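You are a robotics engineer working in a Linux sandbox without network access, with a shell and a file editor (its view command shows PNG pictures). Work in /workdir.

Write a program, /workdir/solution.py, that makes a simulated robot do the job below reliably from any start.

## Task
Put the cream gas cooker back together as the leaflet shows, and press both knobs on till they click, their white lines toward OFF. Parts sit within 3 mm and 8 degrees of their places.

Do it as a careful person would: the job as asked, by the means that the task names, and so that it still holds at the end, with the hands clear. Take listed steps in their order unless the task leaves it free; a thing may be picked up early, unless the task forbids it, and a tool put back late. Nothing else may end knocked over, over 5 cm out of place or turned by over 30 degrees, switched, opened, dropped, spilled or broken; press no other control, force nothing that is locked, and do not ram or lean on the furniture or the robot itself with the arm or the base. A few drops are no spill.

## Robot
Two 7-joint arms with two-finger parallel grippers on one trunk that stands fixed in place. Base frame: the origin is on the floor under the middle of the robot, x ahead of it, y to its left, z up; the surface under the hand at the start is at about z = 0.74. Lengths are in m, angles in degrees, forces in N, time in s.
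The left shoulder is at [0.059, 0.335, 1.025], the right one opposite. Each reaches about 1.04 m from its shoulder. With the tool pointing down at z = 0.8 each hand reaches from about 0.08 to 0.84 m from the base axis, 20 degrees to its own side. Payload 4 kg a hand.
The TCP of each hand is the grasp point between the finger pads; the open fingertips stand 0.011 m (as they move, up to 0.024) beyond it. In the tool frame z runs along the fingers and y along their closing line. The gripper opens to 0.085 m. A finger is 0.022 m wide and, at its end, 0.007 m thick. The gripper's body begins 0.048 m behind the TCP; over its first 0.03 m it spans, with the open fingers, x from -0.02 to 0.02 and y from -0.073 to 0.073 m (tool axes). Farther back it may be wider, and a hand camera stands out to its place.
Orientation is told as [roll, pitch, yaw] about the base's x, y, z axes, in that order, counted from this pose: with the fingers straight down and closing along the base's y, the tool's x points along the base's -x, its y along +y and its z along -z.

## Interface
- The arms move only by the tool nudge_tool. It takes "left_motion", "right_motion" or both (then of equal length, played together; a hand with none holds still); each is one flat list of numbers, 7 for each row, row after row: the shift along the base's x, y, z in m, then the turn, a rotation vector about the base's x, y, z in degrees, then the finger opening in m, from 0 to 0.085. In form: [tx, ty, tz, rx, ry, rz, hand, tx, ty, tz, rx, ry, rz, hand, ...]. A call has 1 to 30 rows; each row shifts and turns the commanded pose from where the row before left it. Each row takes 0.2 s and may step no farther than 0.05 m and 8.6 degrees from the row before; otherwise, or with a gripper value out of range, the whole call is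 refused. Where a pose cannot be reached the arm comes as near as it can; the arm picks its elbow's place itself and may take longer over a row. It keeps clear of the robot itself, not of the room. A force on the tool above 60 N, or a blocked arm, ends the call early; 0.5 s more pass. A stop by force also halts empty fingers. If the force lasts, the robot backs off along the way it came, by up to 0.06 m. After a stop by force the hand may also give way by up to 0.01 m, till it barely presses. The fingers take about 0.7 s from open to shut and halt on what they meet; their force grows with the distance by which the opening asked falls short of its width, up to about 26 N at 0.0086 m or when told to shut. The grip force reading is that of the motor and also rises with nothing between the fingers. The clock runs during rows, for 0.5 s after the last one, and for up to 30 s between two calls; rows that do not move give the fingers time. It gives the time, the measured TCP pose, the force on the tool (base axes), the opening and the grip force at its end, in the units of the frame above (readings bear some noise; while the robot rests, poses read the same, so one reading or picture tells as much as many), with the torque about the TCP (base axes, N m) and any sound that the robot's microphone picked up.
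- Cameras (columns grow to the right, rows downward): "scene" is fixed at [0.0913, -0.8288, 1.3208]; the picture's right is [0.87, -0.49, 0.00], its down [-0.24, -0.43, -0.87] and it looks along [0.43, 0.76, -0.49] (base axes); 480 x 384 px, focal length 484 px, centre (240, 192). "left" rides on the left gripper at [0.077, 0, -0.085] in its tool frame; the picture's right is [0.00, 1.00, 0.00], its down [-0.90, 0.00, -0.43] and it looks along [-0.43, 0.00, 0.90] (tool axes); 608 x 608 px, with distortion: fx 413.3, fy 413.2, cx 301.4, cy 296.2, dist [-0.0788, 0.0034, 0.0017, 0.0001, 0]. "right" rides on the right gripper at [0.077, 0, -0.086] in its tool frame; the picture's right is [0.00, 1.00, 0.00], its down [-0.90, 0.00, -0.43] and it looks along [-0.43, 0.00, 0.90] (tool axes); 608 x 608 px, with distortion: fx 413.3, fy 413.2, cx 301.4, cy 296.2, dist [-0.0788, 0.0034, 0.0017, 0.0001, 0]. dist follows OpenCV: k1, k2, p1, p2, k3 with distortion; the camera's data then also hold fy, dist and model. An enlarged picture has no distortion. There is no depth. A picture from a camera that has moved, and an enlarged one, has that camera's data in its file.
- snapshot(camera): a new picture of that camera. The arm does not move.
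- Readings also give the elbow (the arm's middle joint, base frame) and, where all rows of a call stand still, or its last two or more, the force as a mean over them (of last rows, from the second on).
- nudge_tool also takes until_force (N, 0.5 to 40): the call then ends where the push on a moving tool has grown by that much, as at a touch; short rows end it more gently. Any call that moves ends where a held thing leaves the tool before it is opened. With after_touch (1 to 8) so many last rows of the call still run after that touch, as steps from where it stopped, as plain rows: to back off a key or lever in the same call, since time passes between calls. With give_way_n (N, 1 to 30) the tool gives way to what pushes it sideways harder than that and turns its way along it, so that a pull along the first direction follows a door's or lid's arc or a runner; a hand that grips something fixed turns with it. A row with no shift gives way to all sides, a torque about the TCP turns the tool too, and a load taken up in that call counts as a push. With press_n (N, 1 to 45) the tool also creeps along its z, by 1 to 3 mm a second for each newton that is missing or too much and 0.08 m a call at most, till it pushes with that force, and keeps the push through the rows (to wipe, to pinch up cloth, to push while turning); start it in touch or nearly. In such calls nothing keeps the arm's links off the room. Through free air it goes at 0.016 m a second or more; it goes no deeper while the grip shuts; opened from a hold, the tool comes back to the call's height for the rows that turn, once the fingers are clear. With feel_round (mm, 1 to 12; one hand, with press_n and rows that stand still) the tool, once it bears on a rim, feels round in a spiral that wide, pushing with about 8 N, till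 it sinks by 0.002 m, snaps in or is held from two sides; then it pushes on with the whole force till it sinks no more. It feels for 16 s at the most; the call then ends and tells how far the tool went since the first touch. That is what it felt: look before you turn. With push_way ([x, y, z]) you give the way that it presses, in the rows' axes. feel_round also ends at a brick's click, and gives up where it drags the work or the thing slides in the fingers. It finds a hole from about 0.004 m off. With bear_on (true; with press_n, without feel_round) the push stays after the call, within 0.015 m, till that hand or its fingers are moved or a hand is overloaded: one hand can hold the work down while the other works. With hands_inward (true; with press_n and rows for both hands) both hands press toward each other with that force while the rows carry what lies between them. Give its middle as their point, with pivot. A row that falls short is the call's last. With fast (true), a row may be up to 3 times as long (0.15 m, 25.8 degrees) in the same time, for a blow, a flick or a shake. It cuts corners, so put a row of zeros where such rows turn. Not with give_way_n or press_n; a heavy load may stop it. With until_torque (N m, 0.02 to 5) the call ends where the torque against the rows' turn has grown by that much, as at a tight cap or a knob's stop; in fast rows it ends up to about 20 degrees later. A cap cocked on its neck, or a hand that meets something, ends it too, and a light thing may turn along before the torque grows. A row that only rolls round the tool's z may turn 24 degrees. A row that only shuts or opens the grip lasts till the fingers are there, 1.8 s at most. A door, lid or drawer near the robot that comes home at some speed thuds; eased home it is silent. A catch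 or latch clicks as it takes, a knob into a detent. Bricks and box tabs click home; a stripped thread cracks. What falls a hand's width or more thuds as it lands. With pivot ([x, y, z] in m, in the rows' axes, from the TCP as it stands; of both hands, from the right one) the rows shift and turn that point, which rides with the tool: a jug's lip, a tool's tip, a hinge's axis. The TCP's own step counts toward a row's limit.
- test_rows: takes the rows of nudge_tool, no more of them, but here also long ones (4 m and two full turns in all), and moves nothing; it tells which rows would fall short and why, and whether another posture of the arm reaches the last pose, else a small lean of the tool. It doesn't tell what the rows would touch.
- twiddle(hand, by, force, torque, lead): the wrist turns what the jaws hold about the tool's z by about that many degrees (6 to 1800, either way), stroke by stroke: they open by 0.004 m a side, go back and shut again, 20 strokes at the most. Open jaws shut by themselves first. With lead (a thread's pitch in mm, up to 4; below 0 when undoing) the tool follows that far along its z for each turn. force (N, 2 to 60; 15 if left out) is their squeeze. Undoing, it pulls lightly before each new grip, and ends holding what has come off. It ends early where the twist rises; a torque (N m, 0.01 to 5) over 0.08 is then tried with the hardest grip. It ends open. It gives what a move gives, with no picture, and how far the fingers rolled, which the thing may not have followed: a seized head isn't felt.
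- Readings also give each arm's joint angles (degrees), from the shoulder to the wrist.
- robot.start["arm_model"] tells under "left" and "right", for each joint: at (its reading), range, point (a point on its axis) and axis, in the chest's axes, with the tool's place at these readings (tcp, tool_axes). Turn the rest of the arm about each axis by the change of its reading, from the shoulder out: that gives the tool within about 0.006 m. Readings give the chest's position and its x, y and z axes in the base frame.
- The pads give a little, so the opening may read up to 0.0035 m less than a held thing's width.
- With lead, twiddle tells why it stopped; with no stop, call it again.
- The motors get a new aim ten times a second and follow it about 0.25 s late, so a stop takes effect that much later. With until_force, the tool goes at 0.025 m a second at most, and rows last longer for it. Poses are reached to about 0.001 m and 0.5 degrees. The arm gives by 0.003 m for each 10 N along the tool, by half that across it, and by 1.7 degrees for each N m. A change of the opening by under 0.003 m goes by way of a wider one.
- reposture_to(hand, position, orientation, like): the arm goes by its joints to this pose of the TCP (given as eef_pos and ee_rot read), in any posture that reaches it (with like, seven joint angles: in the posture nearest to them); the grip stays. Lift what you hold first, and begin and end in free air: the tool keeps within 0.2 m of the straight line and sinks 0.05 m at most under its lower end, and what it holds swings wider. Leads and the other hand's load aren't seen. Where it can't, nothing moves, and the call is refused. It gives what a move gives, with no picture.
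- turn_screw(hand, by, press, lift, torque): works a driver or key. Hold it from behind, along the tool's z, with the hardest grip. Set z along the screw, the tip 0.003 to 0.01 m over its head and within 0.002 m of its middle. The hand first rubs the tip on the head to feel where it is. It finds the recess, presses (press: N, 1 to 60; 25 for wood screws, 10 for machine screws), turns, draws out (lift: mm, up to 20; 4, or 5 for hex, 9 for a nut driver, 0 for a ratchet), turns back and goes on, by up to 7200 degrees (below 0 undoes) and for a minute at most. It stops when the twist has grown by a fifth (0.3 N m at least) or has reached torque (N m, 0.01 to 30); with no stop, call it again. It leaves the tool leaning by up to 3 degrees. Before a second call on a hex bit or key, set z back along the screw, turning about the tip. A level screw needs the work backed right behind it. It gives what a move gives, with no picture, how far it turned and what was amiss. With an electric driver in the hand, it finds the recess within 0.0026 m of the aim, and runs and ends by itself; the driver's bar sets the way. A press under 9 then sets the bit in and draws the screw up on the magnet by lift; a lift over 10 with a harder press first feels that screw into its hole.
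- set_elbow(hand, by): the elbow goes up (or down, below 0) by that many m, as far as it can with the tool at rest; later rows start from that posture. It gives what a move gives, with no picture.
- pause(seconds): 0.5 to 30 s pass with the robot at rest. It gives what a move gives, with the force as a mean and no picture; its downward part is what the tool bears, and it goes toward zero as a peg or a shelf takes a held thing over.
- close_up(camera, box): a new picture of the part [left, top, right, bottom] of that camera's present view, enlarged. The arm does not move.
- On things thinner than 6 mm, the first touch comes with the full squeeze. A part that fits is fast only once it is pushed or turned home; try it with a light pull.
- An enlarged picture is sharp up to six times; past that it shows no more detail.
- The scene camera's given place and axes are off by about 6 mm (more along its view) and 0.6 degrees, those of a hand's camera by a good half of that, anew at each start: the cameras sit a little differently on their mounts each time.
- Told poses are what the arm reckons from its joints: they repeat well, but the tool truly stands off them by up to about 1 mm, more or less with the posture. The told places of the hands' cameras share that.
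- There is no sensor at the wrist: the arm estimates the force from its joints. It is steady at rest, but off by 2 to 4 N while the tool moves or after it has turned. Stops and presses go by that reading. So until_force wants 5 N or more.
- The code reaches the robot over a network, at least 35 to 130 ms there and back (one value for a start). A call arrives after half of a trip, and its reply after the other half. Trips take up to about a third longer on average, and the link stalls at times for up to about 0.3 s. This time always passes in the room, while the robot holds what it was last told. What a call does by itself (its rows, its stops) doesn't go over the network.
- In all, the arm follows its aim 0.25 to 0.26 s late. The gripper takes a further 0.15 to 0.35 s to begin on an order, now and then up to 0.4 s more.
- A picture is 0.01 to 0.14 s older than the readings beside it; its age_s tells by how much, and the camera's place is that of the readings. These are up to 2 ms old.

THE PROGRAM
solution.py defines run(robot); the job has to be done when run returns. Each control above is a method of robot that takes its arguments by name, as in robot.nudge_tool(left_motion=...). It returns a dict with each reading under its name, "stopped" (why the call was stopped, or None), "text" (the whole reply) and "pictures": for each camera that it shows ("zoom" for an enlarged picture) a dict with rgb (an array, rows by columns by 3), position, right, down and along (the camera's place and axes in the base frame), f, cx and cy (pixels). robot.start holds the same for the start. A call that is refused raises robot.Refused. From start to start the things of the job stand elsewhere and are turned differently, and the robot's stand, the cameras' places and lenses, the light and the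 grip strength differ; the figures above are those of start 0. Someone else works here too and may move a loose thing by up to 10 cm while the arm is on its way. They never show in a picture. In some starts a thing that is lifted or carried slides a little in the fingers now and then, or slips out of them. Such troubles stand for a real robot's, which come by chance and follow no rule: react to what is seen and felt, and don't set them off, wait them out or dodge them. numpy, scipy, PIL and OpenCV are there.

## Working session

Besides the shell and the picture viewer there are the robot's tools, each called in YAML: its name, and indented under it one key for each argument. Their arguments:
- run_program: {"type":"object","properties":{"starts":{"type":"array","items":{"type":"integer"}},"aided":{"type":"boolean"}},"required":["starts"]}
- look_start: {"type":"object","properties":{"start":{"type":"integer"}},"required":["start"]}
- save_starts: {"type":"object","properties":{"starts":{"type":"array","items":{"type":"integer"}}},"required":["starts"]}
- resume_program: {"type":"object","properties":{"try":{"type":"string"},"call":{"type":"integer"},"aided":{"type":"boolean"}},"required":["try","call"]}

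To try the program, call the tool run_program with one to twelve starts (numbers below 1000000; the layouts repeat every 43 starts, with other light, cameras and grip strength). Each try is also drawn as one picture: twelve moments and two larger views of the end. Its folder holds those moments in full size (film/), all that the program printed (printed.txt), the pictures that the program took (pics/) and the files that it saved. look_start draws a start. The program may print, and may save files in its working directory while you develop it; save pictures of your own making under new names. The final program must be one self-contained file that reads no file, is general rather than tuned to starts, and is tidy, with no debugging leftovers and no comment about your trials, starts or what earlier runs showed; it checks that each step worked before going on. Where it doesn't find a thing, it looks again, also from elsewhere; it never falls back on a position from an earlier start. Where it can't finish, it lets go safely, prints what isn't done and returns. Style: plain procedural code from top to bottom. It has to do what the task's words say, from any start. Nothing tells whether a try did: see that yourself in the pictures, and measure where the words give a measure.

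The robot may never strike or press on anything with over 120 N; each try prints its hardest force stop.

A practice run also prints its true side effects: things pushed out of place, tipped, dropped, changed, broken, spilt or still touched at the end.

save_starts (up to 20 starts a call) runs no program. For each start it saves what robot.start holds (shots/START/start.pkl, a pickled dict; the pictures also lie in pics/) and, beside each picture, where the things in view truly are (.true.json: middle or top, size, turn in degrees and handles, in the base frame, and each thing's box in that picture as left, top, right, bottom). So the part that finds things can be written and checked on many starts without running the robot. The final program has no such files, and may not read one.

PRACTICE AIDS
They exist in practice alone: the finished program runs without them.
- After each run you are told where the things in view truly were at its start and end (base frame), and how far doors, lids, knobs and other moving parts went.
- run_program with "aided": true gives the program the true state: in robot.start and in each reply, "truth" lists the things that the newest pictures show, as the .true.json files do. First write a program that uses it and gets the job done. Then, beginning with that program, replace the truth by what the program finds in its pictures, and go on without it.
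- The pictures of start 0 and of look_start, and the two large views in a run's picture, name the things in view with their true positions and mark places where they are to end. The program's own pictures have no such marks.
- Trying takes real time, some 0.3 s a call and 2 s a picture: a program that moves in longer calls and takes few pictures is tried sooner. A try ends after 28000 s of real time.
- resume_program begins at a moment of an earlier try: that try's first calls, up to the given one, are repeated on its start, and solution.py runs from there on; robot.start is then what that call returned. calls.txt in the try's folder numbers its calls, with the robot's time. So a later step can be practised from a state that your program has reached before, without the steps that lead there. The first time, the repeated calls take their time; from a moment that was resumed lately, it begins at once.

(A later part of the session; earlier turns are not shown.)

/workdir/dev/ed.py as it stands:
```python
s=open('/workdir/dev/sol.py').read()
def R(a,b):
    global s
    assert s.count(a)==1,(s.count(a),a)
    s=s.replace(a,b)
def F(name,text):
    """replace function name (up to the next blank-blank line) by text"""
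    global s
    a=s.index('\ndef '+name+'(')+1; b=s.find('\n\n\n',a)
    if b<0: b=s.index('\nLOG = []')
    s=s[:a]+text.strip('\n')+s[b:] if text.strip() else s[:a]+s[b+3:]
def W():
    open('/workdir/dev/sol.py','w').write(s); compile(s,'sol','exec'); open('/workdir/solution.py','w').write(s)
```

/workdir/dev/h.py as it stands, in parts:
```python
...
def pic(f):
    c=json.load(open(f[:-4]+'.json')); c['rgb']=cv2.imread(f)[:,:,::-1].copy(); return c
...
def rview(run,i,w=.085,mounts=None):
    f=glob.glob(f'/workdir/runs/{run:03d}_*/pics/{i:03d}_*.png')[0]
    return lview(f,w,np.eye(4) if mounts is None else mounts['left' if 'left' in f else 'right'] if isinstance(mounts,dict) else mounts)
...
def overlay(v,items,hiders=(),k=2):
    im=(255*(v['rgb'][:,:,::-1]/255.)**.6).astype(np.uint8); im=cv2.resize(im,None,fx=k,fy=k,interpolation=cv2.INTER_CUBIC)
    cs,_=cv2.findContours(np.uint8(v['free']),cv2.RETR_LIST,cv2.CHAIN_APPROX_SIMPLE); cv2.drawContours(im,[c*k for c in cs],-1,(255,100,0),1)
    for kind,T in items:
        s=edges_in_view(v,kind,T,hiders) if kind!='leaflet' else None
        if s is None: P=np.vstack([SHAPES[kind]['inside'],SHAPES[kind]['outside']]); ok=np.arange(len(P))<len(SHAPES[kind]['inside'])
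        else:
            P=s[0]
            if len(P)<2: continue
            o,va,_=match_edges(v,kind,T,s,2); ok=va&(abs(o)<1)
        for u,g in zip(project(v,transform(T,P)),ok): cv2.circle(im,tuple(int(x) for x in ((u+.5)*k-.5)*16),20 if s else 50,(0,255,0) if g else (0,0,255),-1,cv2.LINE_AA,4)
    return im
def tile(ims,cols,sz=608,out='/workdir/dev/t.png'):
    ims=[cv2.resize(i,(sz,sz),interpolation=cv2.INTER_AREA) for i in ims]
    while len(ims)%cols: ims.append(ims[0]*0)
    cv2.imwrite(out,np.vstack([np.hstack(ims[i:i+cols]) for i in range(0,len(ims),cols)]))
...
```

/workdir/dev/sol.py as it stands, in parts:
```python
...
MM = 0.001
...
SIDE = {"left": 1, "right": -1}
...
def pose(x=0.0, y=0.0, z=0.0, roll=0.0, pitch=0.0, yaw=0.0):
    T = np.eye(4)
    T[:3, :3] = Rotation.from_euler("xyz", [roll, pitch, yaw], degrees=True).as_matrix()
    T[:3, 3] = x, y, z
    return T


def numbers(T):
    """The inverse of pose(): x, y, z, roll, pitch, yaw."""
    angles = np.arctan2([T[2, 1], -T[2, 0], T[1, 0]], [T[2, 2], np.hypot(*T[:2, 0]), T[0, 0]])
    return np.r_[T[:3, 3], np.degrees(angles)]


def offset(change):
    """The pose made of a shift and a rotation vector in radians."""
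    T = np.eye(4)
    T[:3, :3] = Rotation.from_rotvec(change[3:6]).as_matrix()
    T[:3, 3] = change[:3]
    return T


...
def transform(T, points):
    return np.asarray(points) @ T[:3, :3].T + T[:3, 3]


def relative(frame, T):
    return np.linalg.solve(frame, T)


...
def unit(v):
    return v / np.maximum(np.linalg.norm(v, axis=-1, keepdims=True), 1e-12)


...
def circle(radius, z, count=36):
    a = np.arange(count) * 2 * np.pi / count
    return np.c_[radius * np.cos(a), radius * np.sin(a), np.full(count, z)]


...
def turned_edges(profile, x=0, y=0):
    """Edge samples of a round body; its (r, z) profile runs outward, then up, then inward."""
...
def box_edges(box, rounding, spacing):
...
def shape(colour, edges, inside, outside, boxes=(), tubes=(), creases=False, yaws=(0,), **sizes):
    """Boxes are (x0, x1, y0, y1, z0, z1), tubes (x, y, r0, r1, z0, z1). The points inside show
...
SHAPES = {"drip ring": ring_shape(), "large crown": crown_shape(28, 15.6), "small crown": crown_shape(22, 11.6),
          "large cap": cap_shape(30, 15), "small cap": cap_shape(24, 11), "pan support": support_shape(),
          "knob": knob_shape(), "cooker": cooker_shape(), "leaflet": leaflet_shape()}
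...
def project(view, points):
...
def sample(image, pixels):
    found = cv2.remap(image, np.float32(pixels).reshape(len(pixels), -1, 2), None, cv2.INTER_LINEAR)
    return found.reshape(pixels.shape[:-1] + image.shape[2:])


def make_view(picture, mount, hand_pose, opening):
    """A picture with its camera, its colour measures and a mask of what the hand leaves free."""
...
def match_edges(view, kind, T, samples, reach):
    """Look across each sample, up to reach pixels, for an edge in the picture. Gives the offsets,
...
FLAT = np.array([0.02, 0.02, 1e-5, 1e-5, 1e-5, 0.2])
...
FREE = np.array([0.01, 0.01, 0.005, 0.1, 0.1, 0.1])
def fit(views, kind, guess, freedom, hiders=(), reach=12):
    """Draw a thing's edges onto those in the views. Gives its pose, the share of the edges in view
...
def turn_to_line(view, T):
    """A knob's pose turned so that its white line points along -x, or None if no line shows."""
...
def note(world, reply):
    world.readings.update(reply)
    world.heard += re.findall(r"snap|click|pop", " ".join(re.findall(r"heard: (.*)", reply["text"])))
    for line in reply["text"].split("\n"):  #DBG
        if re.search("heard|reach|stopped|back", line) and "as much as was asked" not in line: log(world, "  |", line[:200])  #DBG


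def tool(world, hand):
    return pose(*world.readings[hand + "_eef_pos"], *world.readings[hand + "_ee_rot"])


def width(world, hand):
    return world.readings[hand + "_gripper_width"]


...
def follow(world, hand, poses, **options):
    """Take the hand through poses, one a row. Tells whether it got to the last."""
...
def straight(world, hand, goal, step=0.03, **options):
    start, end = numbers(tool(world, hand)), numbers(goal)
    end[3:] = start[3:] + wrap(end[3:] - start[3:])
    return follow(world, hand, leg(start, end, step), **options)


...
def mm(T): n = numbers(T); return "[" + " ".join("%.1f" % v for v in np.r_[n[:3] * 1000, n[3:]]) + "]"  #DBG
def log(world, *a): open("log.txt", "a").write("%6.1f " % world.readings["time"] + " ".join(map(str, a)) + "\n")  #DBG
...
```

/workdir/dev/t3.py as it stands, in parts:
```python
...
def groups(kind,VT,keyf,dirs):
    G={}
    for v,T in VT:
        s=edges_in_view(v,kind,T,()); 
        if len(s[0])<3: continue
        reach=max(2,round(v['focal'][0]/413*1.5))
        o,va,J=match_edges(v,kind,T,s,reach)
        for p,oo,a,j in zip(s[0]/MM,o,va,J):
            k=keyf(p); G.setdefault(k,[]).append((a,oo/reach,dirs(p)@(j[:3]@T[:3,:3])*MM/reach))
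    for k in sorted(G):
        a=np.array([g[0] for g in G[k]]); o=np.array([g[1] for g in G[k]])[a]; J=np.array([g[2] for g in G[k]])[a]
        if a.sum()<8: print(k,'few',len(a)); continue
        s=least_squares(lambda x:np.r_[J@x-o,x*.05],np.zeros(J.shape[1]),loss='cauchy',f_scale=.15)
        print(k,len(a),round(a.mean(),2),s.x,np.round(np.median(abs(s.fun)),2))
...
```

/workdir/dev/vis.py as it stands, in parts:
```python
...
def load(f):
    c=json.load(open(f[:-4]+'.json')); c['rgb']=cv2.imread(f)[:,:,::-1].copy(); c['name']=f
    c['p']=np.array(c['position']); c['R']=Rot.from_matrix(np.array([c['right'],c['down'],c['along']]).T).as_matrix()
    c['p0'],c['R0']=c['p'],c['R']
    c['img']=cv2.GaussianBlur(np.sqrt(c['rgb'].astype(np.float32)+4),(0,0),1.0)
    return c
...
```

```bash
cd /workdir; python3 dev/sm.py 13 13; cat runs/013_start4/log.txt | cut -c1-170
```

```text
== 013_start4 plans 0 pics 6 search 0 t done: right small crown;Not done: left large crown;Not done: right small cap;Not done: left large cap;Not done: left pan support;Not done: right pan support;Not done: right knob;Not done: left knob;
== 013_start3 plans 13 pics 107 search 58 Not done: left knob;
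  99.7   GONE drip ring [426.1 278.6 740 0 0 0]
  99.7   NEW drip ring [473.9 297.9 740 0 0 0]
 106.5   GONE drip ring [473.9 297.9 740 0 0 0]
 106.5   NEW drip ring [492.6 305.2 740 0 0 0]
 139.3   | stopped in row 15 (left hand): the arm was blocked; the commanded pose is now the measured one
 139.3   TRAVEL FAILED left [442.6 466.5 896.1 0 0 60] [461.9 432.1 896.2 1.1 0 61.1] [-43.0, 31.7, -42.6, 103.7, 26.2, 55.7, 108.0]
 140.8   | left hand out of reach, approached as far as the arm can: row 1
 270.2   | heard: thud
 270.2   | stopped in row 9 (left hand): the held thing left the tool; the commanded pose is now the measured one
 273.8   NEW pan support [637.5 308.2 740 0 0 -6.6]
 370.7   | stopped in row 9 (left hand): the held thing left the tool; the commanded pose is now the measured one
== 013_start6 plans 10 pics 48 search 2 
== 013_start2 plans 12 pics 154 search 85 Not done: right knob;Not done: left knob;
  71.8   GONE pan support [677.9 -305.0 740 0 0 13.4]
  90.2   GONE large cap [498.3 405.9 740 0 0 0]
 121.1   GONE large cap [497.5 400.6 740 0 0 0]
 171.5   GONE large crown [430.8 -409.8 740 0 0 0]
 255.4   NEW small crown [385.3 24.0 740 0 0 0]
 290.7   NEW large crown [430.5 -409.8 740 0 0 0]
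 491.7   SEATED? knob [2.0 -2.1 -3.5 -3.5 -5.1 0.2] 0.97 1.0
 583.6   DOWN [0 -0.4 21.5 0.1 -0.1 0.2] [-0.1, -0.6, 1.9] True []
 586.0   HELD knob [0.4 0.2 -0.6 -3.1 -5.0 2.1] 0.77 0.58
 590   DOWN [0 0.1 22.0 0.3 0.5 0] [0.8, 0, 1.1] True []
 595.2   DOWN [-0.6 -0.3 21.5 -0.1 -0.2 0.4] [-1.6, 1.9, 2.0] True []
 600.3   DOWN [0.5 -0.2 22.1 0 0 0.2] [-1.7, 3.6, 2.4] True []
 605.4   DOWN [0.5 0 21.6 0 0.3 0] [-3.1, -3.1, 1.8] True []
 610.7   DOWN [-0.3 0.7 21.4 0.1 -0.1 -0.2] [0, -0.8, 0.6] True []
 721.0   | stopped in row 3 (left hand): the arm was blocked (upper arm on something outside); the commanded pose is now the measured one
 794.2   | stopped in row 11 (left hand): the arm was blocked (upper arm on something outside); the commanded pose is now the measured one
 794.2   TRAVEL FAILED left [634.8 408.7 897.6 0 0 89.0] [580 394.8 932.2 -0.2 -0.5 82.3] [-23.1, 37.5, -28.1, 79.6, 18.6, 67.2, 90.5]
 795.3   | left hand out of reach, approached as far as the arm can: row 1
 811.2   HELD knob [-6.8 5.1 -4.0 14.2 18.8 2.0] 0.39 0.77
 813.9   DOWN [-0.8 -0.3 22.2 0 0 -0.1] [-0.9, 0.5, -0.7] True []
 816.2   HELD knob [-4.9 3.9 1.8 8.8 21.8 -9.3] 0.46 0.65
 819.3   HELD knob [7.4 -0.5 3.5 -4.0 -11.2 3.8] 0.94 0.53
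 821.1   HELD knob [1.2 -0.1 -1.0 -3.6 -9.2 3.3] 0.54 0.58
 823.8   DOWN [0.3 0 23.5 0.1 0.1 0] [-0.2, 1.3, 1.7] True []
 826.1   HELD knob [-0.4 0 0.9 1.5 9.5 1.7] 0.72 0.53
 827.3   HELD knob [-8.2 3.0 -0.7 8.1 23.1 -3.3] 0.66 0.62
 830.3   HELD knob [6.8 -2.3 3.7 -10 -22.4 6.6] 0.97 0.53
 834.0   DOWN [0.2 -0.6 24.3 0.4 0.5 -0.3] [-0.6, -0.1, 2.5] True []
 836.3   HELD knob [-5.4 2.0 1.3 7.9 21.6 -0.2] 0.97 0.6
 841.5   DOWN [1.2 0.5 28.8 0.5 0.1 0.3] [1.2, 2.4, -0.2] True []
 846.3   DOWN [0.5 -0.1 27.5 0 0.1 -0.1] [-0.6, 0.3, -2.3] True []
 848.6   HELD knob [-0.7 0.9 0.6 3.9 9.0 3.9] 0.83 0.58
 850.5   HELD knob [4.9 -1.3 -1.8 -4.7 -20.7 1.1] 0.83 0.58
 853.5   HELD knob [-2.1 0.8 -4.7 -0.9 -2.4 -170.9] 0.85 0.63
 859.4   | left hand out of reach, approached as far as the arm can: row 23 (row 23: joint 6 at its end (1 is at the shoulder); short by 0.002 m and 4.0 degrees)
 859.4   DOWN [-2.7 2.1 34.0 0.1 -0.5 -17.7] [1.6, -1.5, -0.4] False []
 860.2   | left hand out of reach, approached as far as the arm can: row 1 (row 1: joint 6 at its end (1 is at the shoulder); short by 0.009 m and 0 degrees)
 869.6   | stopped in row 6 (left hand): the arm was blocked (upper arm on something outside); the commanded pose is now the measured one
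 869.6   TRAVEL FAILED left [634.8 408.7 897.6 0 0 89.0] [418.7 271.9 900.1 -0.2 1.3 99.9] [-29.1, 26.7, -50.4, 113.8, 25.2, 50.5, 45.6]
 871.1   | left hand out of reach, approached as far as the arm can: row 1
 875.4   | stopped in row 11 (left hand): the arm was blocked (upper arm on something outside); the commanded pose is now the measured one
 875.4   TRAVEL FAILED left [634.8 408.7 897.6 0 0 89.0] [611.5 386.1 908.6 -1.2 -0.3 89.5] [-19.1, 41.4, -24.5, 75.9, 17.9, 65.3, 83.3]
 876.6   | left hand out of reach, approached as far as the arm can: row 1
 877.8   HELD knob [0.5 0.2 0 -0.9 1.7 171.8] 0.94 0.62
 879.0   | stopped in row 4 (left hand): the arm was blocked (upper arm on something outside); the commanded pose is now the measured one
 879.0   DOWN [0.8 -5.9 104.0 0.8 -21.1 -0.1] [0.8, -1.1, -1.1] True []
 880.5   | heard: thud
== 013_start5 plans 10 pics 62 search 16 
  86.4   GONE large crown [405.2 -376.4 740 0 0 0]
 218.6   NEW large crown [406.0 -374.7 740 0 0 0]
 390.4   PRESS [527.7 -83.4 825.4 0.5 0.1 -39.9] [0.1, -2.5, 5.3] ['snap']
== 013_start1 plans 10 pics 48 search 2 
   4.8   at right [380.0 -360.0 1020.0 0.0 0.0 -60.0] J [-10   4  -5 107   0  68 125] model [ 0.44 69.36 66.94]
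  11.4   at left [512.0 66.6 965.8 0.0 12.0 165.0] J [ 34  25   4  91   1  52 -17] model [  0.52  53.97 207.92]
  11.4   pic 1 left 0.0851
  14.9   at left [567.6 100.1 1022.5 0.0 2.0 90.0] J [ 16  35 -13  61   6  82  61] model [  0.63  82.7  118.65]
  14.9   pic 2 left 0.0851
  19.3   at left [524.1 101.7 1031.9 0.0 -28.0 0.0] J [ 13  16 -28  98  34  49 121] model [ 0.48 48.57 57.69]
  19.3   pic 3 left 0.0851
  19.3   cooker [595.6 47.4 800.4 -0.2 -0.3 -0.2] 0.87 0.94
  19.3   cooker [595.7 50.9 786.5 -1.0 0.9 0.3] 0.34 0.86
  19.3   cooker [592.7 51.4 793.8 -0.2 -0.6 -0.7] 0.26 0.81
  23.6   at left [555.1 44.5 1003.5 0.0 -8.0 30.0] J [ 21  37 -23  64  22  78 104] model [ 0.62 77.08 70.54]
  23.6   pic 4 left 0.0851
  23.6   cooker [595.6 47.4 800.4 -0.2 -0.3 -0.2] 0.87 0.94
  23.6   cooker [595.7 50.9 786.5 -1.0 0.9 0.3] 0.34 0.86
  23.6   cooker [592.7 51.4 793.8 -0.2 -0.6 -0.7] 0.26 0.81
  23.6   cooker [589.3 51.0 791.5 0.6 -0.4 0.6] 0.36 0.93
  30.4   at left [546.0 73.3 953.6 0.0 2.0 135.0] J [26 35 -2 73  1 68 16] model [  0.59  69.1  168.58]
  30.4   pic 5 left 0.0851
  30.4   cooker [595.6 47.4 800.4 -0.2 -0.3 -0.2] 0.87 0.94
  30.4   cooker [595.7 50.9 786.5 -1.0 0.9 0.3] 0.34 0.86
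  30.4   cooker [592.7 51.4 793.8 -0.2 -0.6 -0.7] 0.26 0.81
  30.4   cooker [589.3 51.0 791.5 0.6 -0.4 0.6] 0.36 0.93
  30.4   cooker [594.0 44.3 798.8 -0.4 -0.2 -0.2] 0.87 0.91
  36.5   at left [582.9 78.2 953.6 0.0 2.0 60.0] J [ 15  42 -19  62  11  76  87] model [ 0.63 76.15 89.57]
  36.5   pic 6 left 0.0851
  36.5   cooker [595.6 47.4 800.4 -0.2 -0.3 -0.2] 0.87 0.94
  36.5   cooker [595.7 50.9 786.5 -1.0 0.9 0.3] 0.34 0.86
  36.5   cooker [592.7 51.4 793.8 -0.2 -0.6 -0.7] 0.26 0.81
  36.5   cooker [589.3 51.0 791.5 0.6 -0.4 0.6] 0.36 0.93
  36.5   cooker [594.0 44.3 798.8 -0.4 -0.2 -0.2] 0.87 0.91
  36.5   cooker [590.7 50.7 792.6 0.0 0.0 0.6] 0.33 0.83
  43.5   at left [380.0 360.0 1020.0 0.0 -0.0 60.0] J [-21   4 -17 107   1  68 123] model [ 0.44 69.36 66.94]
```

```bash
cd /workdir; grep -v -e ' at ' -e SEARCH runs/013_start3/log.txt | awk '($1>93 && $1<112) || ($1>258&&$1<275) || ($1>328 && $1<385)' | cut -c1-170; grep -B3 GONE runs/013_start2/log.txt runs/013_start5/log.txt -h | cut -c1-170; tail -5 runs/013_start3/calls.txt | cut -c1-200
```

```text
  96.8   pic 14 left 0.0244
  96.8     loc drip ring [426.1 278.6 740.0 -0.0 -0.0 -0.0] 0.95 0.94 {'pale': 0.58, 'dark': -0.27, 'brass': -0.19, 'green': 0.28}
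  99.7   pic 15 left 0.0244
  99.7     loc drip ring [473.9 297.9 740.0 0.0 -0.0 -0.0] 0.84 0.7 {'pale': 1.13, 'dark': -0.44, 'brass': -0.4, 'green': 0.41}
  99.7   GONE drip ring [426.1 278.6 740.0 -0.0 -0.0 -0.0]
  99.7   NEW drip ring [473.9 297.9 740.0 0.0 -0.0 -0.0]
  99.7 PLAN drip ring [473.9 297.9 740.0 0.0 -0.0 -0.0] 2.06 left True [518.7 335.5 768.6 10.0 -0.0 130.0] [644.6 112.9 823.6 10.0 -0.0 69.8]
 106.5   pic 16 left 0.0244
 106.5     loc large cap [522.9 471.5 740.0 -0.0 0.0 0.0] 0.87 0.7 {'pale': 0.19, 'dark': 1.02, 'brass': -0.48, 'green': 0.32}
 106.5     loc drip ring [492.6 305.2 740.0 -0.0 0.0 -0.0] 0.98 1.0 {'pale': 0.71, 'dark': -0.54, 'brass': -0.18, 'green': 0.23}
 106.5     loc knob [536.2 473.8 740.0 0.0 0.0 0.0] 0.45 0.55 {'pale': 0.12, 'dark': 0.24, 'brass': -0.18, 'green': 0.27}
 106.5   GONE drip ring [473.9 297.9 740.0 0.0 -0.0 -0.0]
 106.5   NEW drip ring [492.6 305.2 740.0 -0.0 0.0 -0.0]
 106.5 PLAN drip ring [492.6 305.2 740.0 -0.0 0.0 -0.0] 2.07 left True [521.9 355.9 768.6 10.0 -0.0 150.0] [644.6 112.9 823.6 10.0 -0.0 69.8]
 110.5   pic 17 left 0.0244
 110.5     loc drip ring [492.4 305.4 740.0 -0.0 0.0 0.0] 0.9 1.0 {'pale': 0.78, 'dark': -0.67, 'brass': -0.18, 'green': 0.2}
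 110.5     loc large cap [522.9 471.9 740.0 -0.0 0.0 -0.0] 0.88 1.0 {'pale': 0.2, 'dark': 0.99, 'brass': -0.47, 'green': 0.35}
 260.1   pic 37 left 0.0236
 260.1     loc pan support [637.0 309.4 740.0 -0.0 0.0 -7.0] 0.81 0.97 {'pale': 0.09, 'dark': 0.77, 'brass': -0.18, 'green': 0.35}
 262.1   pic 38 left 0.0236
 262.1     loc pan support [637.3 309.6 740.0 -0.0 0.0 -7.1] 0.86 0.91 {'pale': -0.03, 'dark': 0.83, 'brass': -0.16, 'green': 0.34}
 267.3   GRIP pan support [0.5 -0.2 -0.2 -0.0 -0.3 0.1] 0.006 30.9 [-2.0, 0.4, -0.9]
 270.2   | heard: thud
 270.2   | stopped in row 9 (left hand): the held thing left the tool; the commanded pose is now the measured one
 273.8   pic 39 left 0.0848
 273.8     loc knob [603.1 473.5 740.0 -0.0 0.0 -130.2] 0.83 1.0 {'pale': 5.28, 'dark': 0.43, 'brass': -1.03, 'green': 4.06}
 273.8     loc pan support [637.5 308.2 740.0 0.0 0.0 -6.6] 0.79 1.0 {'pale': 0.08, 'dark': 0.8, 'brass': -0.19, 'green': 0.35}
 273.8     loc pan support [630.5 247.7 740.0 -0.0 0.0 -6.6] 0.48 0.72 {'pale': -0.0, 'dark': 0.55, 'brass': -0.01, 'green': 0.11}
 273.8     loc pan support [635.4 289.6 740.0 0.0 0.0 -6.5] 0.41 0.95 {'pale': -0.07, 'dark': 0.65, 'brass': -0.02, 'green': 0.03}
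 273.8   NEW pan support [637.5 308.2 740.0 0.0 0.0 -6.6]
 273.8 PLAN pan support [637.5 308.2 740.0 0.0 0.0 -6.6] 1.17 left True [641.7 344.6 804.2 0.0 12.0 83.4] [589.8 169.8 859.2 0.0 12.0 89.8]
 330.9   pic 48 right 0.0499
 330.9     loc knob [698.5 -374.7 740.0 -0.0 0.0 85.3] 0.85 1.0 {'pale': 2.41, 'dark': 0.46, 'brass': -0.37, 'green': 2.02}
 332.6   pic 49 right 0.0499
 332.6     loc knob [698.5 -374.8 740.0 -0.0 0.0 84.0] 0.95 1.0 {'pale': 2.57, 'dark': 0.56, 'brass': -0.34, 'green': 2.23}
 337.6   GRIP knob [0.3 -0.6 0.5 -0.0 0.0 -0.0] 0.0316 31.9 [-2.4, 0.0, 0.5]
 343.7   pic 50 right 0.0316
 343.7   HELD knob [-0.9 1.0 -0.1 -0.9 -0.7 2.3] 0.91 0.57
 343.7   HOB [-0.0 0.0 -0.2 -0.0 0.1 -0.1] 0.85 0.14
 346.2   ABOVE [-0.2 -0.3 14.3 -0.1 0.2 0.0]
 349.9   | heard: snap
 349.9   DOWN [-0.0 -0.0 -0.4 0.3 0.2 0.1] [0.9, 0.6, 1.5] False ['snap']
 353.6   pic 51 right 0.0504
 353.6   SEATED? knob [0.2 0.1 -1.5 -0.2 -2.0 0.0] 0.9 1.0
 353.6 PLAN knob [603.1 473.5 740.0 -0.0 0.0 -129.6] 0.46 left True [603.1 473.5 767.6 0.0 -0.0 80.4] [476.7 133.5 825.6 0.0 -0.0 -150.2]
 361.1   pic 52 left 0.0499
 361.1     loc knob [602.5 473.2 740.0 -0.0 0.0 -129.6] 0.9 1.0 {'pale': 4.93, 'dark': 0.38, 'brass': -0.9, 'green': 3.76}
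 363.0   pic 53 left 0.0499
 363.0     loc knob [603.0 473.1 740.0 -0.0 0.0 -130.4] 0.92 1.0 {'pale': 5.12, 'dark': 0.47, 'brass': -1.03, 'green': 3.89}
 368.2   GRIP knob [0.2 0.1 -0.4 -0.2 0.1 0.1] 0.0319 31.4 [-1.3, -1.2, -1.2]
 370.7   | stopped in row 9 (left hand): the held thing left the tool; the commanded pose is now the measured one
 374.6   pic 54 left 0.0852
 374.6     loc knob [634.3 369.2 740.0 -0.0 0.0 0.0] 0.5 1.0 {'pale': 3.43, 'dark': 0.58, 'brass': -0.52, 'green': 2.83}
 376.4   pic 55 left 0.0852
 380.0   pic 56 left 0.0852
 380.0     loc knob [630.5 368.2 740.0 0.0 0.0 -0.0] 0.58 1.0 {'pale': 2.93, 'dark': 0.65, 'brass': -0.41, 'green': 2.61}
 383.0   pic 57 left 0.0852
 383.0     loc knob [634.1 369.6 740.0 0.0 0.0 -0.0] 0.52 1.0 {'pale': 3.68, 'dark': 0.55, 'brass': -0.57, 'green': 3.01}
  71.8     loc large crown [430.8 -409.7 740.0 -0.0 0.0 0.0] 0.91 1.0 {'pale': -1.46, 'dark': 0.07, 'brass': 1.43, 'green': -0.33}
  71.8     loc drip ring [483.1 -255.5 740.0 -0.0 0.0 -0.0] 1.0 1.0 {'pale': 0.95, 'dark': -0.92, 'brass': -0.17, 'green': 0.23}
  71.8     loc pan support [678.5 -306.1 740.0 -0.0 0.0 13.4] 0.95 0.56 {'pale': 0.43, 'dark': -0.98, 'brass': 0.11, 'green': -0.08}
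  71.8   GONE pan support [677.9 -305.0 740.0 0.0 0.0 13.4]
--
  90.2     loc large cap [497.5 400.6 740.0 -0.0 -0.0 -0.0] 0.73 0.58 {'pale': -0.94, 'dark': 1.52, 'brass': 0.14, 'green': 0.07}
  90.2     loc drip ring [432.3 272.3 740.0 0.0 0.0 0.0] 0.81 1.0 {'pale': 0.66, 'dark': -0.35, 'brass': -0.16, 'green': 0.28}
  90.2     loc large cap [497.5 400.6 740.0 0.0 -0.0 -0.0] 0.73 0.58 {'pale': -0.94, 'dark': 1.52, 'brass': 0.14, 'green': 0.07}
  90.2   GONE large cap [498.3 405.9 740.0 -0.0 -0.0 0.0]
--
 121.1     loc knob [633.4 409.9 740.0 0.0 0.0 -64.3] 0.87 1.0 {'pale': 3.38, 'dark': 0.4, 'brass': -0.55, 'green': 2.69}
 121.1     loc large cap [498.5 406.6 740.0 -0.0 -0.0 0.0] 1.0 1.0 {'pale': -0.72, 'dark': 1.3, 'brass': 0.03, 'green': 0.07}
 121.1     loc large cap [498.5 406.6 740.0 -0.0 -0.0 0.0] 1.0 0.83 {'pale': -0.72, 'dark': 1.3, 'brass': 0.03, 'green': 0.07}
 121.1   GONE large cap [497.5 400.6 740.0 -0.0 -0.0 -0.0]
--
 171.5   pic 25 right 0.0244
 171.5     loc drip ring [482.8 -255.6 740.0 -0.0 0.0 0.0] 0.85 0.99 {'pale': 0.77, 'dark': -0.56, 'brass': -0.21, 'green': 0.25}
 171.5     loc large crown [430.6 -409.7 740.0 -0.0 0.0 0.0] 0.66 0.75 {'pale': 0.35, 'dark': -1.17, 'brass': 0.37, 'green': -0.1}
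 171.5   GONE large crown [430.8 -409.8 740.0 -0.0 0.0 0.0]
--
  86.4     loc drip ring [477.4 -246.5 740.0 -0.0 0.0 0.0] 0.87 1.0 {'pale': 0.97, 'dark': -0.61, 'brass': -0.34, 'green': 0.3}
  86.4     loc knob [616.3 -226.7 740.0 -0.0 -0.0 -10.7] 0.97 1.0 {'pale': 3.6, 'dark': 0.48, 'brass': -0.58, 'green': 2.89}
  86.4     loc large crown [406.0 -375.7 740.0 0.0 0.0 0.0] 0.52 1.0 {'pale': 0.29, 'dark': -1.15, 'brass': 0.36, 'green': -0.14}
  86.4   GONE large crown [405.2 -376.4 740.0 -0.0 0.0 -0.0]
319 563.1 s nudge_tool
320 563.2 s snapshot
321 566.0 s nudge_tool
322 566.0 s snapshot
323 568.6 s nudge_tool
```

View /workdir/runs/013_start3/film.png

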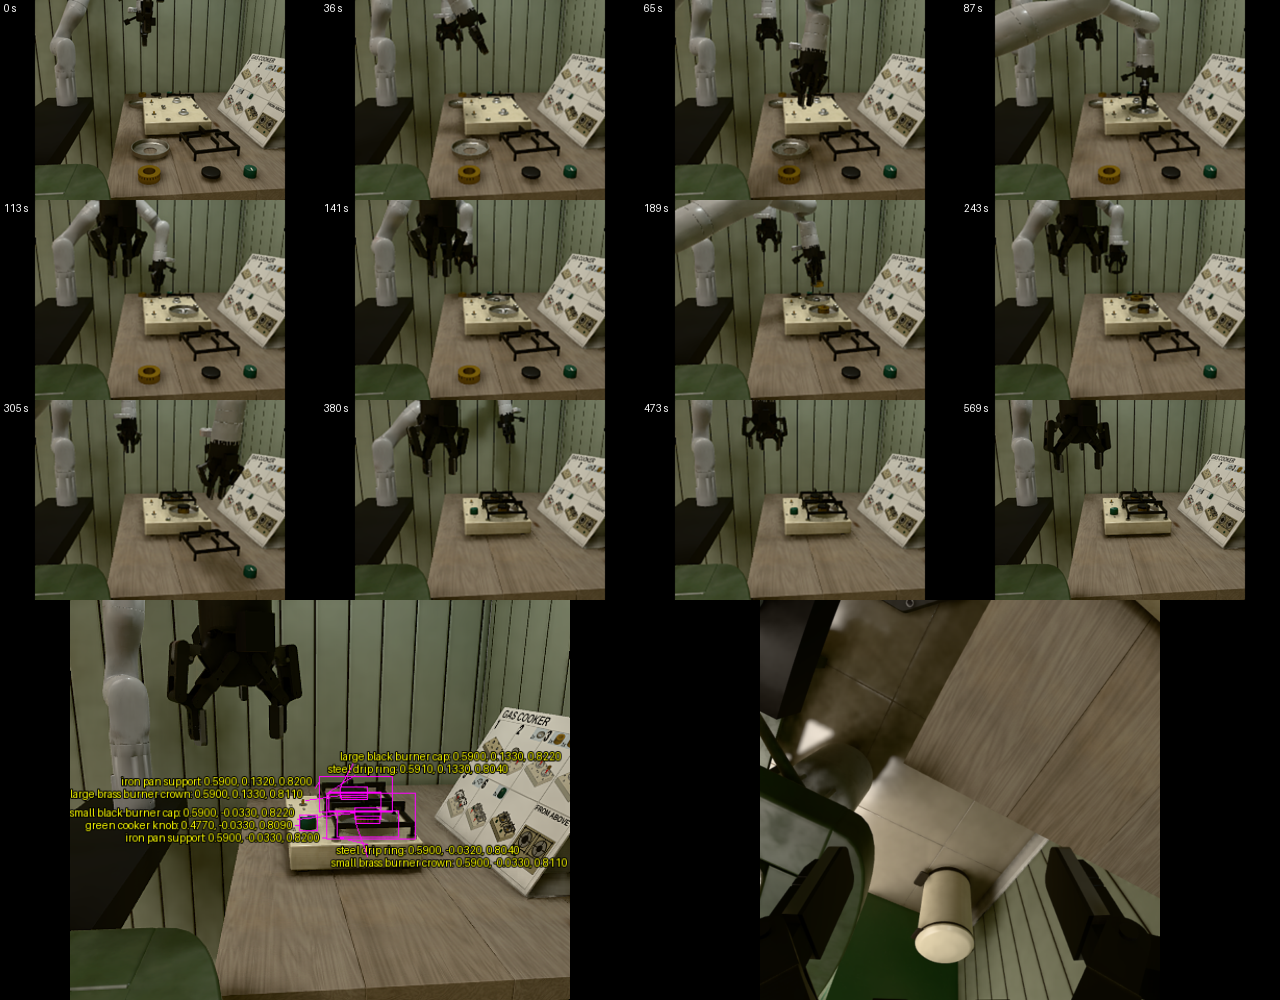

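```bash
cd /workdir/dev; cat >> h.py <<'E'
import functools
@functools.lru_cache(None)
def states(run,start):
    d=f'/workdir/runs/{run:03d}_start{start}'; S=[]; f=open(d+'/states.pkl','rb')
    try:
        while True: S.append(pickle.load(f))
    except EOFError: pass
    fs=[x for x in sorted(glob.glob(d+'/pics/*.png')) if not x.split('/')[-1].startswith('000')]
    return S,fs[-len(S):]
def st(run,start,n):
    S,fs=states(run,start); import copy; w=SimpleNamespace(**copy.deepcopy(S[n-1])); h=w.hand
    v=make_view(pic(fs[n-1]),w.mount[h],tool(w,h),width(w,h)); v['name']=fs[n-1]
    return w,v
import sol
sol.log=lambda w,*a:print(*a)
def show(l,cols=3,sz=500):
    ims=[]
    for a in l:
        im=cv2.imread(states(*a[:2])[1][a[2]-1])
        if len(a)>3:
            w,v=st(*a[:3]); u=project(v,np.array(a[3])); r=a[4]; im=cv2.getRectSubPix(im,(2*r,2*r),tuple(map(float,u)))
        im=cv2.resize((255*(im/255.)**.7).astype(np.uint8),(sz,sz),interpolation=cv2.INTER_CUBIC); cv2.putText(im,str(a[:3]),(5,18),0,.55,(0,255,255),1); ims.append(im)
    tile(ims,cols,sz)
E
python3 -c "
from h import *
show([(13,3,54,(.634,.369,.75),50),(13,3,56,(.634,.369,.75),50),(13,3,50),(13,3,51),(13,2,25),(13,5,11),(13,2,10),(13,2,13)],4,420)"; grep -n ' pic' ../runs/013_start5/log.txt | sed -n 11,14p;  grep -n ' pic' ../runs/013_start2/log.txt | sed -n 10,14p
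```

```text
71:  74.2   pic 11 right 0.0852
79:  79.3   pic 12 left 0.0852
87:  86.4   pic 13 right 0.0236
92:  89.0   pic 14 right 0.0236
63:  64.2   pic 10 left 0.0852
73:  71.8   pic 11 right 0.0852
83:  77.0   pic 12 left 0.0852
91:  83.1   pic 13 right 0.0852
97:  90.2   pic 14 left 0.0852
```

View /workdir/dev/t.png

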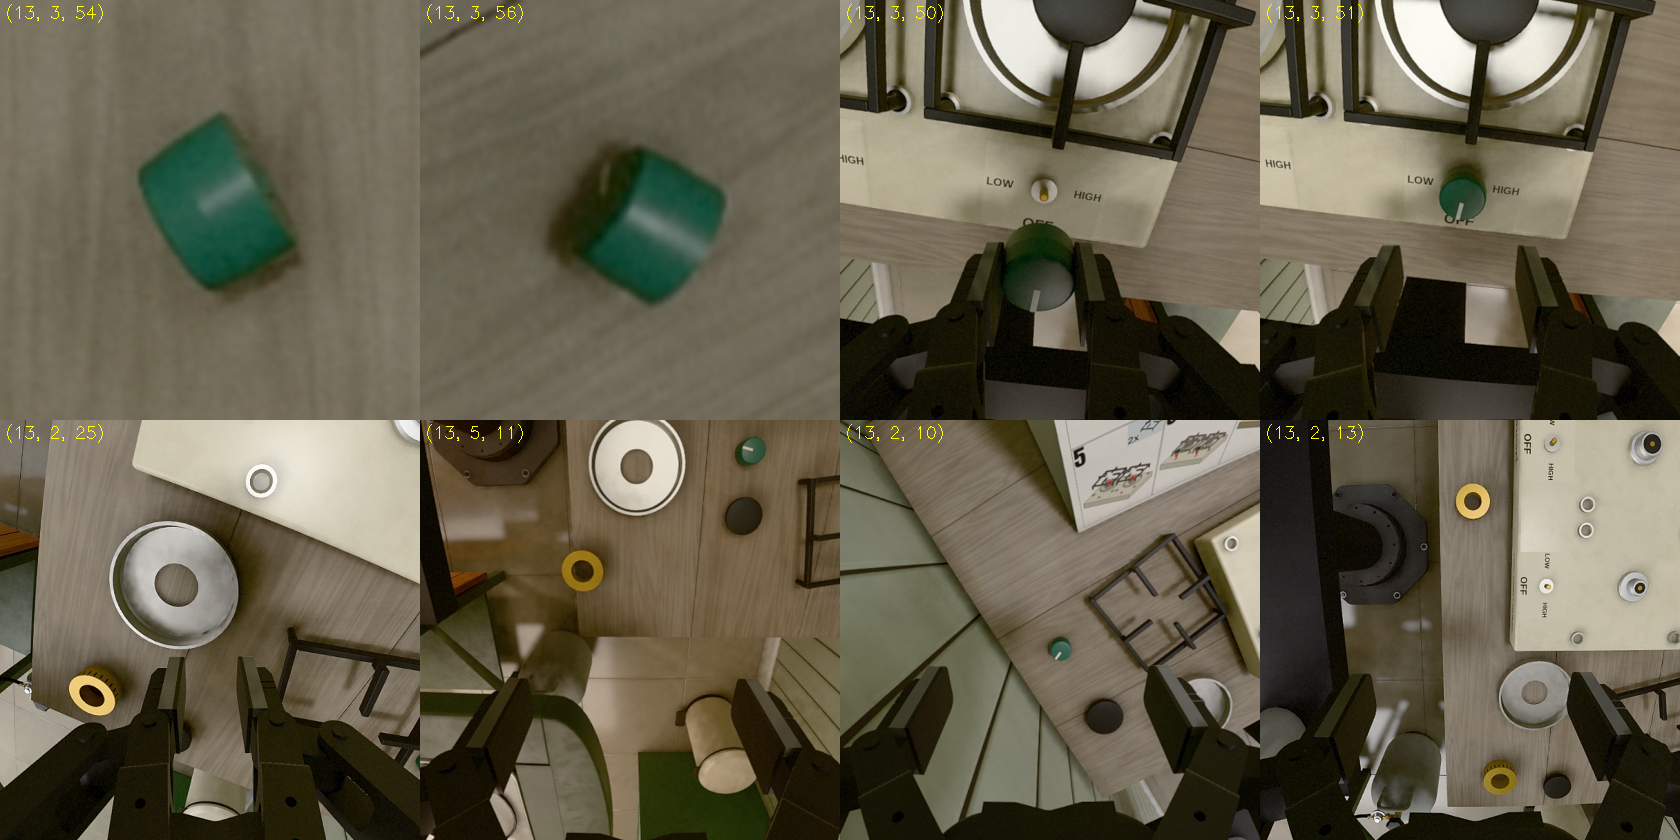

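```bash
cd /workdir; cp dev/sol.py solution.py; cat >> solution.py <<'E'
def run(robot):
    w = SimpleNamespace(robot=robot, readings=dict(robot.start), heard=[], opening=dict.fromkeys(SIDE, 0.085))
    h='right'
    def sh(t): log(w,t,mm(tool(w,h)),np.int32(w.readings[h+'_joint angles']),w.readings[h+'_elbow'])
    def go(*a):
        straight(w,h,pose(*a)); sh('go')
    def rp(like,T=None):
        n=numbers(tool(w,h) if T is None else T)
        try:
            r=robot.reposture_to(hand=h,position=n[:3].tolist(),orientation=n[3:].tolist(),like=like); note(w,r); sh('rp'); log(w,[l for l in r['text'].split('\n') if not l.startswith(('left','right','chest','time'))])
        except robot.Refused as e: log(w,'refused',e)
    go(.38,-.36,1.02,0,0,-60)
    rp([60,10,60,107,-10,68,130])
    go(.38,-.36,1.02,0,0,-60)
    follow(w,h,[tool(w,h)]*15); sh('still')
    go(.44,-.44,.9,0,0,-60); go(.44,-.44,.9,0,0,-150); go(.44,-.44,.9,0,0,120); go(.44,-.44,.9,0,0,-150); go(.44,-.44,.9,0,0,-60)
    go(.64,-.44,.9,0,0,-60); go(.59,.083,.9,0,0,-60); go(.44,-.44,.9,0,0,-60)
    rp([10,25,30,107,-10,50,130])
    go(.5,-.3,.9,0,0,-150);go(.55,-.08,.9,0,0,120);go(.5,-.3,.9,0,0,-150);go(.44,-.44,.9,0,0,-60)
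    go(.55,-.08,.9,0,0,0)
    rp([24,35,0,90,0,55,160])
    go(.44,-.44,.9,0,0,-170)
    rp([30,35,10,90,0,55,130],pose(.55,-.08,.9,0,0,-30))
    rp([0,25,15,107,0,55,-90],pose(.44,-.44,.9,0,0,90))
    note(w,robot.set_elbow(hand=h,by=-.02)); sh('elb')
    note(w,robot.set_elbow(hand=h,by=.2)); sh('elb')
    note(w,robot.set_elbow(hand=h,by=-.02)); sh('elb')
E
```

```text
(no output)
```

run_program:
  starts: [0]
  aided: true

```text
start 0: the program ran to its end; ended at 88 s after 25 calls; force stops 0; side effects: none; picture: runs/014_start0/film.png
truly, at the start (base frame, m): steel drip ring middle [0.456, 0.239, 0.749], turned 50.0 degrees; large brass burner crown middle [0.532, -0.409, 0.75], turned 61.0 degrees; large black burner cap middle [0.456, 0.418, 0.748], turned -123.0 degrees; iron pan support middle [0.63, 0.27, 0.765], turned -88.0 degrees; steel drip ring middle [0.373, -0.278, 0.749], turned -86.0 degrees; small brass burner crown middle [0.36, 0.393, 0.75], turned -47.0 degrees; small black burner cap middle [0.628, -0.424, 0.748], turned -59.0 degrees; iron pan support middle [0.638, -0.247, 0.765], turned -173.0 degrees; green cooker knob middle [0.598, 0.419, 0.751], turned -87.0 degrees; green cooker knob middle [0.445, -0.396, 0.751], turned -85.0 degrees
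truly, at the end (base frame, m): steel drip ring middle [0.456, 0.239, 0.749], turned 50.0 degrees; large brass burner crown middle [0.532, -0.409, 0.75], turned 61.0 degrees; large black burner cap middle [0.456, 0.418, 0.748], turned -123.0 degrees; iron pan support middle [0.63, 0.27, 0.765], turned -88.0 degrees; steel drip ring middle [0.373, -0.278, 0.749], turned -86.0 degrees; small brass burner crown middle [0.36, 0.393, 0.75], turned -47.0 degrees; small black burner cap middle [0.628, -0.424, 0.748], turned -59.0 degrees; iron pan support middle [0.638, -0.247, 0.765], turned -173.0 degrees; green cooker knob middle [0.598, 0.419, 0.751], turned -87.0 degrees; green cooker knob middle [0.445, -0.396, 0.751], turned -85.0 degrees
```

```bash
cd /workdir; cat runs/014_start0/log.txt | cut -c1-200
```

```text
   2.8 go [379.3 -360.0 1019.7 -0.2 0.2 -60.0] [-16   4 -12 107   1  68 124] [0.0889, -0.3438, 1.4441]
   6.8 rp [379.3 -360.2 1019.8 -0.1 0.1 -60.0] [ 49   4  60 108  -4  68 132] [0.0929, -0.3051, 1.444]
   6.8 []
   7.6 go [380.0 -359.3 1020.0 -0.2 0.1 -60.1] [ 49   4  60 108  -4  69 132] [0.0931, -0.3041, 1.4438]
  11.2 still [379.9 -359.4 1020.0 -0.2 0.1 -60.1] [ 49   4  60 108  -4  69 132] [0.0931, -0.3041, 1.4438]
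  13.3 go [439.9 -441.0 899.7 0.2 0.1 -60.0] [ 17  27  47 110 -24  53 162] [0.2481, -0.2779, 1.3981]
  16.9 go [440.4 -438.8 899.5 0.1 -0.1 -150.0] [ 30  37  71 110 -40  62  87] [0.2892, -0.2051, 1.3561]
  20.5 go [440.6 -440.0 900.3 -0.3 0.1 119.9] [ 34  52  91 110 -54  78  12] [0.344, -0.148, 1.276]
  24.1 go [440.1 -440.3 900.1 0.0 0.0 -149.7] [ 30  36  71 110 -39  62  87] [0.2882, -0.209, 1.358]
  27.5 go [439.9 -440.7 900.0 0.1 -0.1 -60.1] [ 17  26  47 110 -24  53 161] [0.247, -0.279, 1.398]
  29.9 go [640.4 -439.4 900.1 -0.0 -0.1 -60.2] [  8  49  41  67 -31  74 150] [0.3781, -0.2889, 1.2968]
  34.6 go [589.6 82.3 899.6 -0.1 -0.2 -59.8] [ 49  61  41  38 -35  88  95] [0.3058, -0.053, 1.2241]
  39.4 go [439.9 -440.1 899.9 0.1 -0.1 -59.9] [ 17  26  46 110 -23  53 161] [0.246, -0.28, 1.399]
  41.7 rp [439.9 -440.2 900.5 0.2 -0.0 -59.8] [ -6  21  13 109  -6  49 143] [0.2169, -0.3539, 1.4149]
  41.7 []
  45.2 go [499.9 -300.0 900.3 -0.1 -0.2 -150.1] [ 25  29  32 100 -18  55  43] [0.2499, -0.2448, 1.3909]
  48.8 go [550.0 -80.2 899.6 0.1 0.4 120.1] [ 54  47  52  77 -37  72 -59] [0.25, -0.082, 1.3059]
  52.4 go [500.5 -299.9 899.9 -0.2 -0.1 -150.0] [ 25  29  32 100 -18  55  43] [0.2499, -0.2451, 1.39]
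  56.0 go [439.7 -439.9 899.4 0.3 -0.0 -60.1] [ -8  21  10 109  -5  49 141] [0.2149, -0.3589, 1.4151]
  59.6 go [550.1 -80.1 899.8 -0.4 -0.0 -0.2] [ 23  40  -5  76   4  64 149] [0.3089, -0.2261, 1.347]
  60.6 rp [550.5 -80.6 899.9 -0.3 -0.1 -0.3] [ 21  40 -11  76   8  64 146] [0.3159, -0.2379, 1.346]
  60.6 []
  66.2 go [439.7 -438.7 899.6 -0.2 0.0 -170.0] [  8  24  34 109 -17  51  43] [0.234, -0.3099, 1.408]
  71.3 rp [549.8 -79.4 900.3 -0.2 -0.1 -30.3] [ 34  39  13  76  -9  64 129] [0.2861, -0.1822, 1.3471]
  71.3 []
  82.2 rp [440.1 -439.8 900.3 -0.1 -0.0 90.3] [-14  21   2 108  -1  49 -72] [0.2109, -0.3741, 1.4151]
  82.2 []
  84.5 elb [439.9 -439.9 900.3 -0.1 0.0 89.8] [-45  27 -40 107  22  52 -95] [0.1909, -0.471, 1.3992]
  86.3   | right hand out of reach, approached as far as the arm can: row 1
  86.3 elb [440.0 -439.9 900.2 -0.1 -0.1 89.8] [-23  22  -9 108   4  49 -78] [0.2039, -0.3991, 1.4139]
  88.2 elb [439.9 -439.9 900.1 -0.1 -0.1 89.8] [-44  27 -39 107  21  52 -95] [0.191, -0.47, 1.4001]
```

```bash
cd /workdir/dev; python3 - <<'E'
from ed import *
F('knob_shape','''
def knob_shape(with_line):
    profile = [(0, 0), (16, 0), (15.9, 12), (15.2, 20.3), (14.7, 21.3), (13.2, 22), (0, 22)]
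    line = box_edges((-14, -2, -1.25, 1.25, 21.9, 22), 0, 0.5)
    edges = [turned_edges(profile), line[(line[:, 0, 2] == 22) & with_line]]
    return shape("green", edges, [circle(10, 22), circle(5, 22)], [circle(25, 22)], creases=with_line,
                 tubes=[(0, 0, -16, 16, 0, 12), (0, 0, -15, 15, 0, 21.5)], radius=16, height=22, width=32, tips=4)
''')
R('"knob": knob_shape(), "cooker"','"knob": knob_shape(False), "knob and line": knob_shape(True), "cooker"')
R("grip=11, tips=4.4","tips=4.4"); R("grip=12, tips=4","tips=4"); R("grip=11, tips=4.5","tips=4.5"); R("grip=47, tips=38","tips=38")
R("A part is gripped across its width at the height grip, with the fingertips down at tips.","A part is gripped across its width, with the fingertips down at the height tips.")
R('''shape("pale", [turned_edges(profile)], [circle(28, 2), circle(38, 2), circle(54, 18)],
                 [circle(12, 2), circle(66, 18)],''','''shape("sharp", [turned_edges(profile)], [circle(21, 2), circle(56, 18, 60)],
                 [circle(11, 2), circle(31, 2), circle(66, 18)],''')
R('''    view = dict(told=told,''','''    sharp = 10 * cv2.GaussianBlur(np.minimum(np.hypot(*np.gradient(light)), 0.12), (0, 0), 1.5)
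    view = dict(told=told,''')
R('''                rgb=rgb, dark=-light, brass=yellow, green=2.5 * (g - r), pale=0.6 * light - 3 * (r - g) - 0.7 * yellow)''','''                rgb=rgb, dark=-light, brass=yellow + 0.4 * light, green=2.5 * (g - r), sharp=sharp,
                pale=0.6 * light - 3 * (r - g) - 0.7 * yellow)''')
R('''if SHAPES[kind]["colour"] != "pale":''','''if SHAPES[kind]["colour"] in ("dark", "brass", "green"):''')
R('''def match_edges(view, kind, T, samples, reach):''','''def match_edges(view, kind, T, samples, reach, frame):''')
R("how the offsets change with a shift and a turn of the thing.","how the offsets change as the thing shifts and turns in a frame.")
R('''    by_shift = np.einsum("nij,nj->ni", slopes, across)
    return offsets, merit[best] > 0, np.c_[by_shift, np.cross(points, by_shift)]''','''    inner = relative(frame, T)
    by_shift = np.einsum("nij,nj->ni", slopes, across) @ inner[:3, :3].T
    return offsets, merit[best] > 0, np.c_[by_shift, np.cross(transform(inner, points), by_shift)]''')
R('''def fit(views, kind, guess, freedom, hiders=(), reach=12):
    """Draw a thing's edges onto those in the views. Gives its pose, the share of the edges in view
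    that match, and the largest share of the thing that a view shows."""
    if len(SHAPES[kind]["yaws"]) == 1:
        freedom = np.r_[freedom[:5], 1e-5]
''','''def fit(views, kind, guess, freedom, hiders=(), reach=12, frame=None):
    """Draw a thing's edges onto those in the views, moving it in a frame (an upright one, if none is
    given). Gives its pose, the share of the edges in view that match, and the largest share of the
    thing that a view shows."""
    frame = pose(*guess[:3, 3]) if frame is None else frame
''')
R("match_edges(view, kind, T, s, span) for view, s in zip(views, samples) if len(s[0]) > 12]","match_edges(view, kind, T, s, span, frame @ offset(change))\n                 for view, s in zip(views, samples) if len(s[0]) > 12]")
R("T = guess @ offset(change)","T = frame @ offset(change) @ relative(frame, guess)")
W()
E
sed -i 's/match_edges(v,kind,T,s,2)/match_edges(v,kind,T,s,2,T)/' h.py; sed -i 's/match_edges(v,kind,T,s,reach)/match_edges(v,kind,T,s,reach,T)/; s/dirs(p)@(j\[:3\]@T\[:3,:3\])/dirs(p)@j[:3]/' t3.py
cat > t6.py <<'E'
from t3 import *
VT=[]
for a in [(6,20),(6,30)]:
    v=rview(*a,mounts=M); T=fit([v],'knob',pose(.444,-.396,.74),FLAT,reach=12)[0]; T=turn_to_line(v,T); print(mm(T)); T=fit([v],'knob and line',T,FREE,reach=8)[0]; print(mm(T)); VT.append((v,T))
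    g=np.stack(np.meshgrid(np.arange(-17,17,.08),np.arange(-17,17,.08),[22]),-1)[:,:,0]*MM
    im=sample(v['rgb'],project(v,transform(T,g)))[:,:,0]; m=im>(im.max()+np.median(im[150:250,150:250]))/2; m&=np.hypot(g[...,0],g[...,1])<.0155
    print(g[m].min(0)/MM,g[m].max(0)/MM,m.sum()*.0064)
# cooker basin
rng=np.random.default_rng(0)
for reach in (8,14,22,30):
  res=[]
  for s in (1,2,4,6):
    for n in (1,2,3):
        w,v=st(13,s,n); T0=max((fit([v],'cooker',w.cooker@pose(*(rng.uniform(-12,12,3)*MM)),FREE*(1,1,2,.2,.2,1),reach=14) for k in range(12 if s==4 else 5)),key=lambda f:f[1])
        if T0[1]<.65: print('bad',s,n); continue
        res.append([np.mean([fit([v],'cooker',T0[0]@pose(*(unit(rng.normal(size=3))*d*MM)),FREE*(1,1,2,.2,.2,1),reach=reach)[1]>.65 for k in range(4)]) for d in (3,6,10,15)])
  print(reach,np.mean(res,0))
E
time python3 t6.py
```

```text
[ 444.2 -395.8  740.     0.     0.     6.6]
[ 444.3 -395.9  739.2    0.5    1.2    5.6]
[-14.52 -13.64  22.  ] [ 8.28  1.32 22.  ] 32.9024
[ 444.1 -396.2  740.     0.    -0.     6.7]
[ 444.1 -396.1  740.     0.5   -0.4    6.2]
[-13.96  -1.32  22.  ] [-1.4  1.4 22. ] 32.7168
bad 1 1
bad 2 1
bad 2 2
bad 4 3
bad 6 1
bad 6 2
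bad 6 3
8 [1.   0.15 0.   0.  ]
bad 1 1
bad 1 2
bad 2 1
bad 2 2
bad 2 3
bad 4 2
bad 4 3
14 [1.   0.7  0.15 0.  ]
bad 2 1
bad 2 2
bad 6 2
22 [1.   1.   0.47 0.11]
bad 1 1
bad 2 1
bad 4 1
bad 4 3
bad 6 1
bad 6 2
bad 6 3
30 [1.   1.   0.9  0.15]
real	1m10.310s
user	1m2.824s
sys	0m7.957s
```

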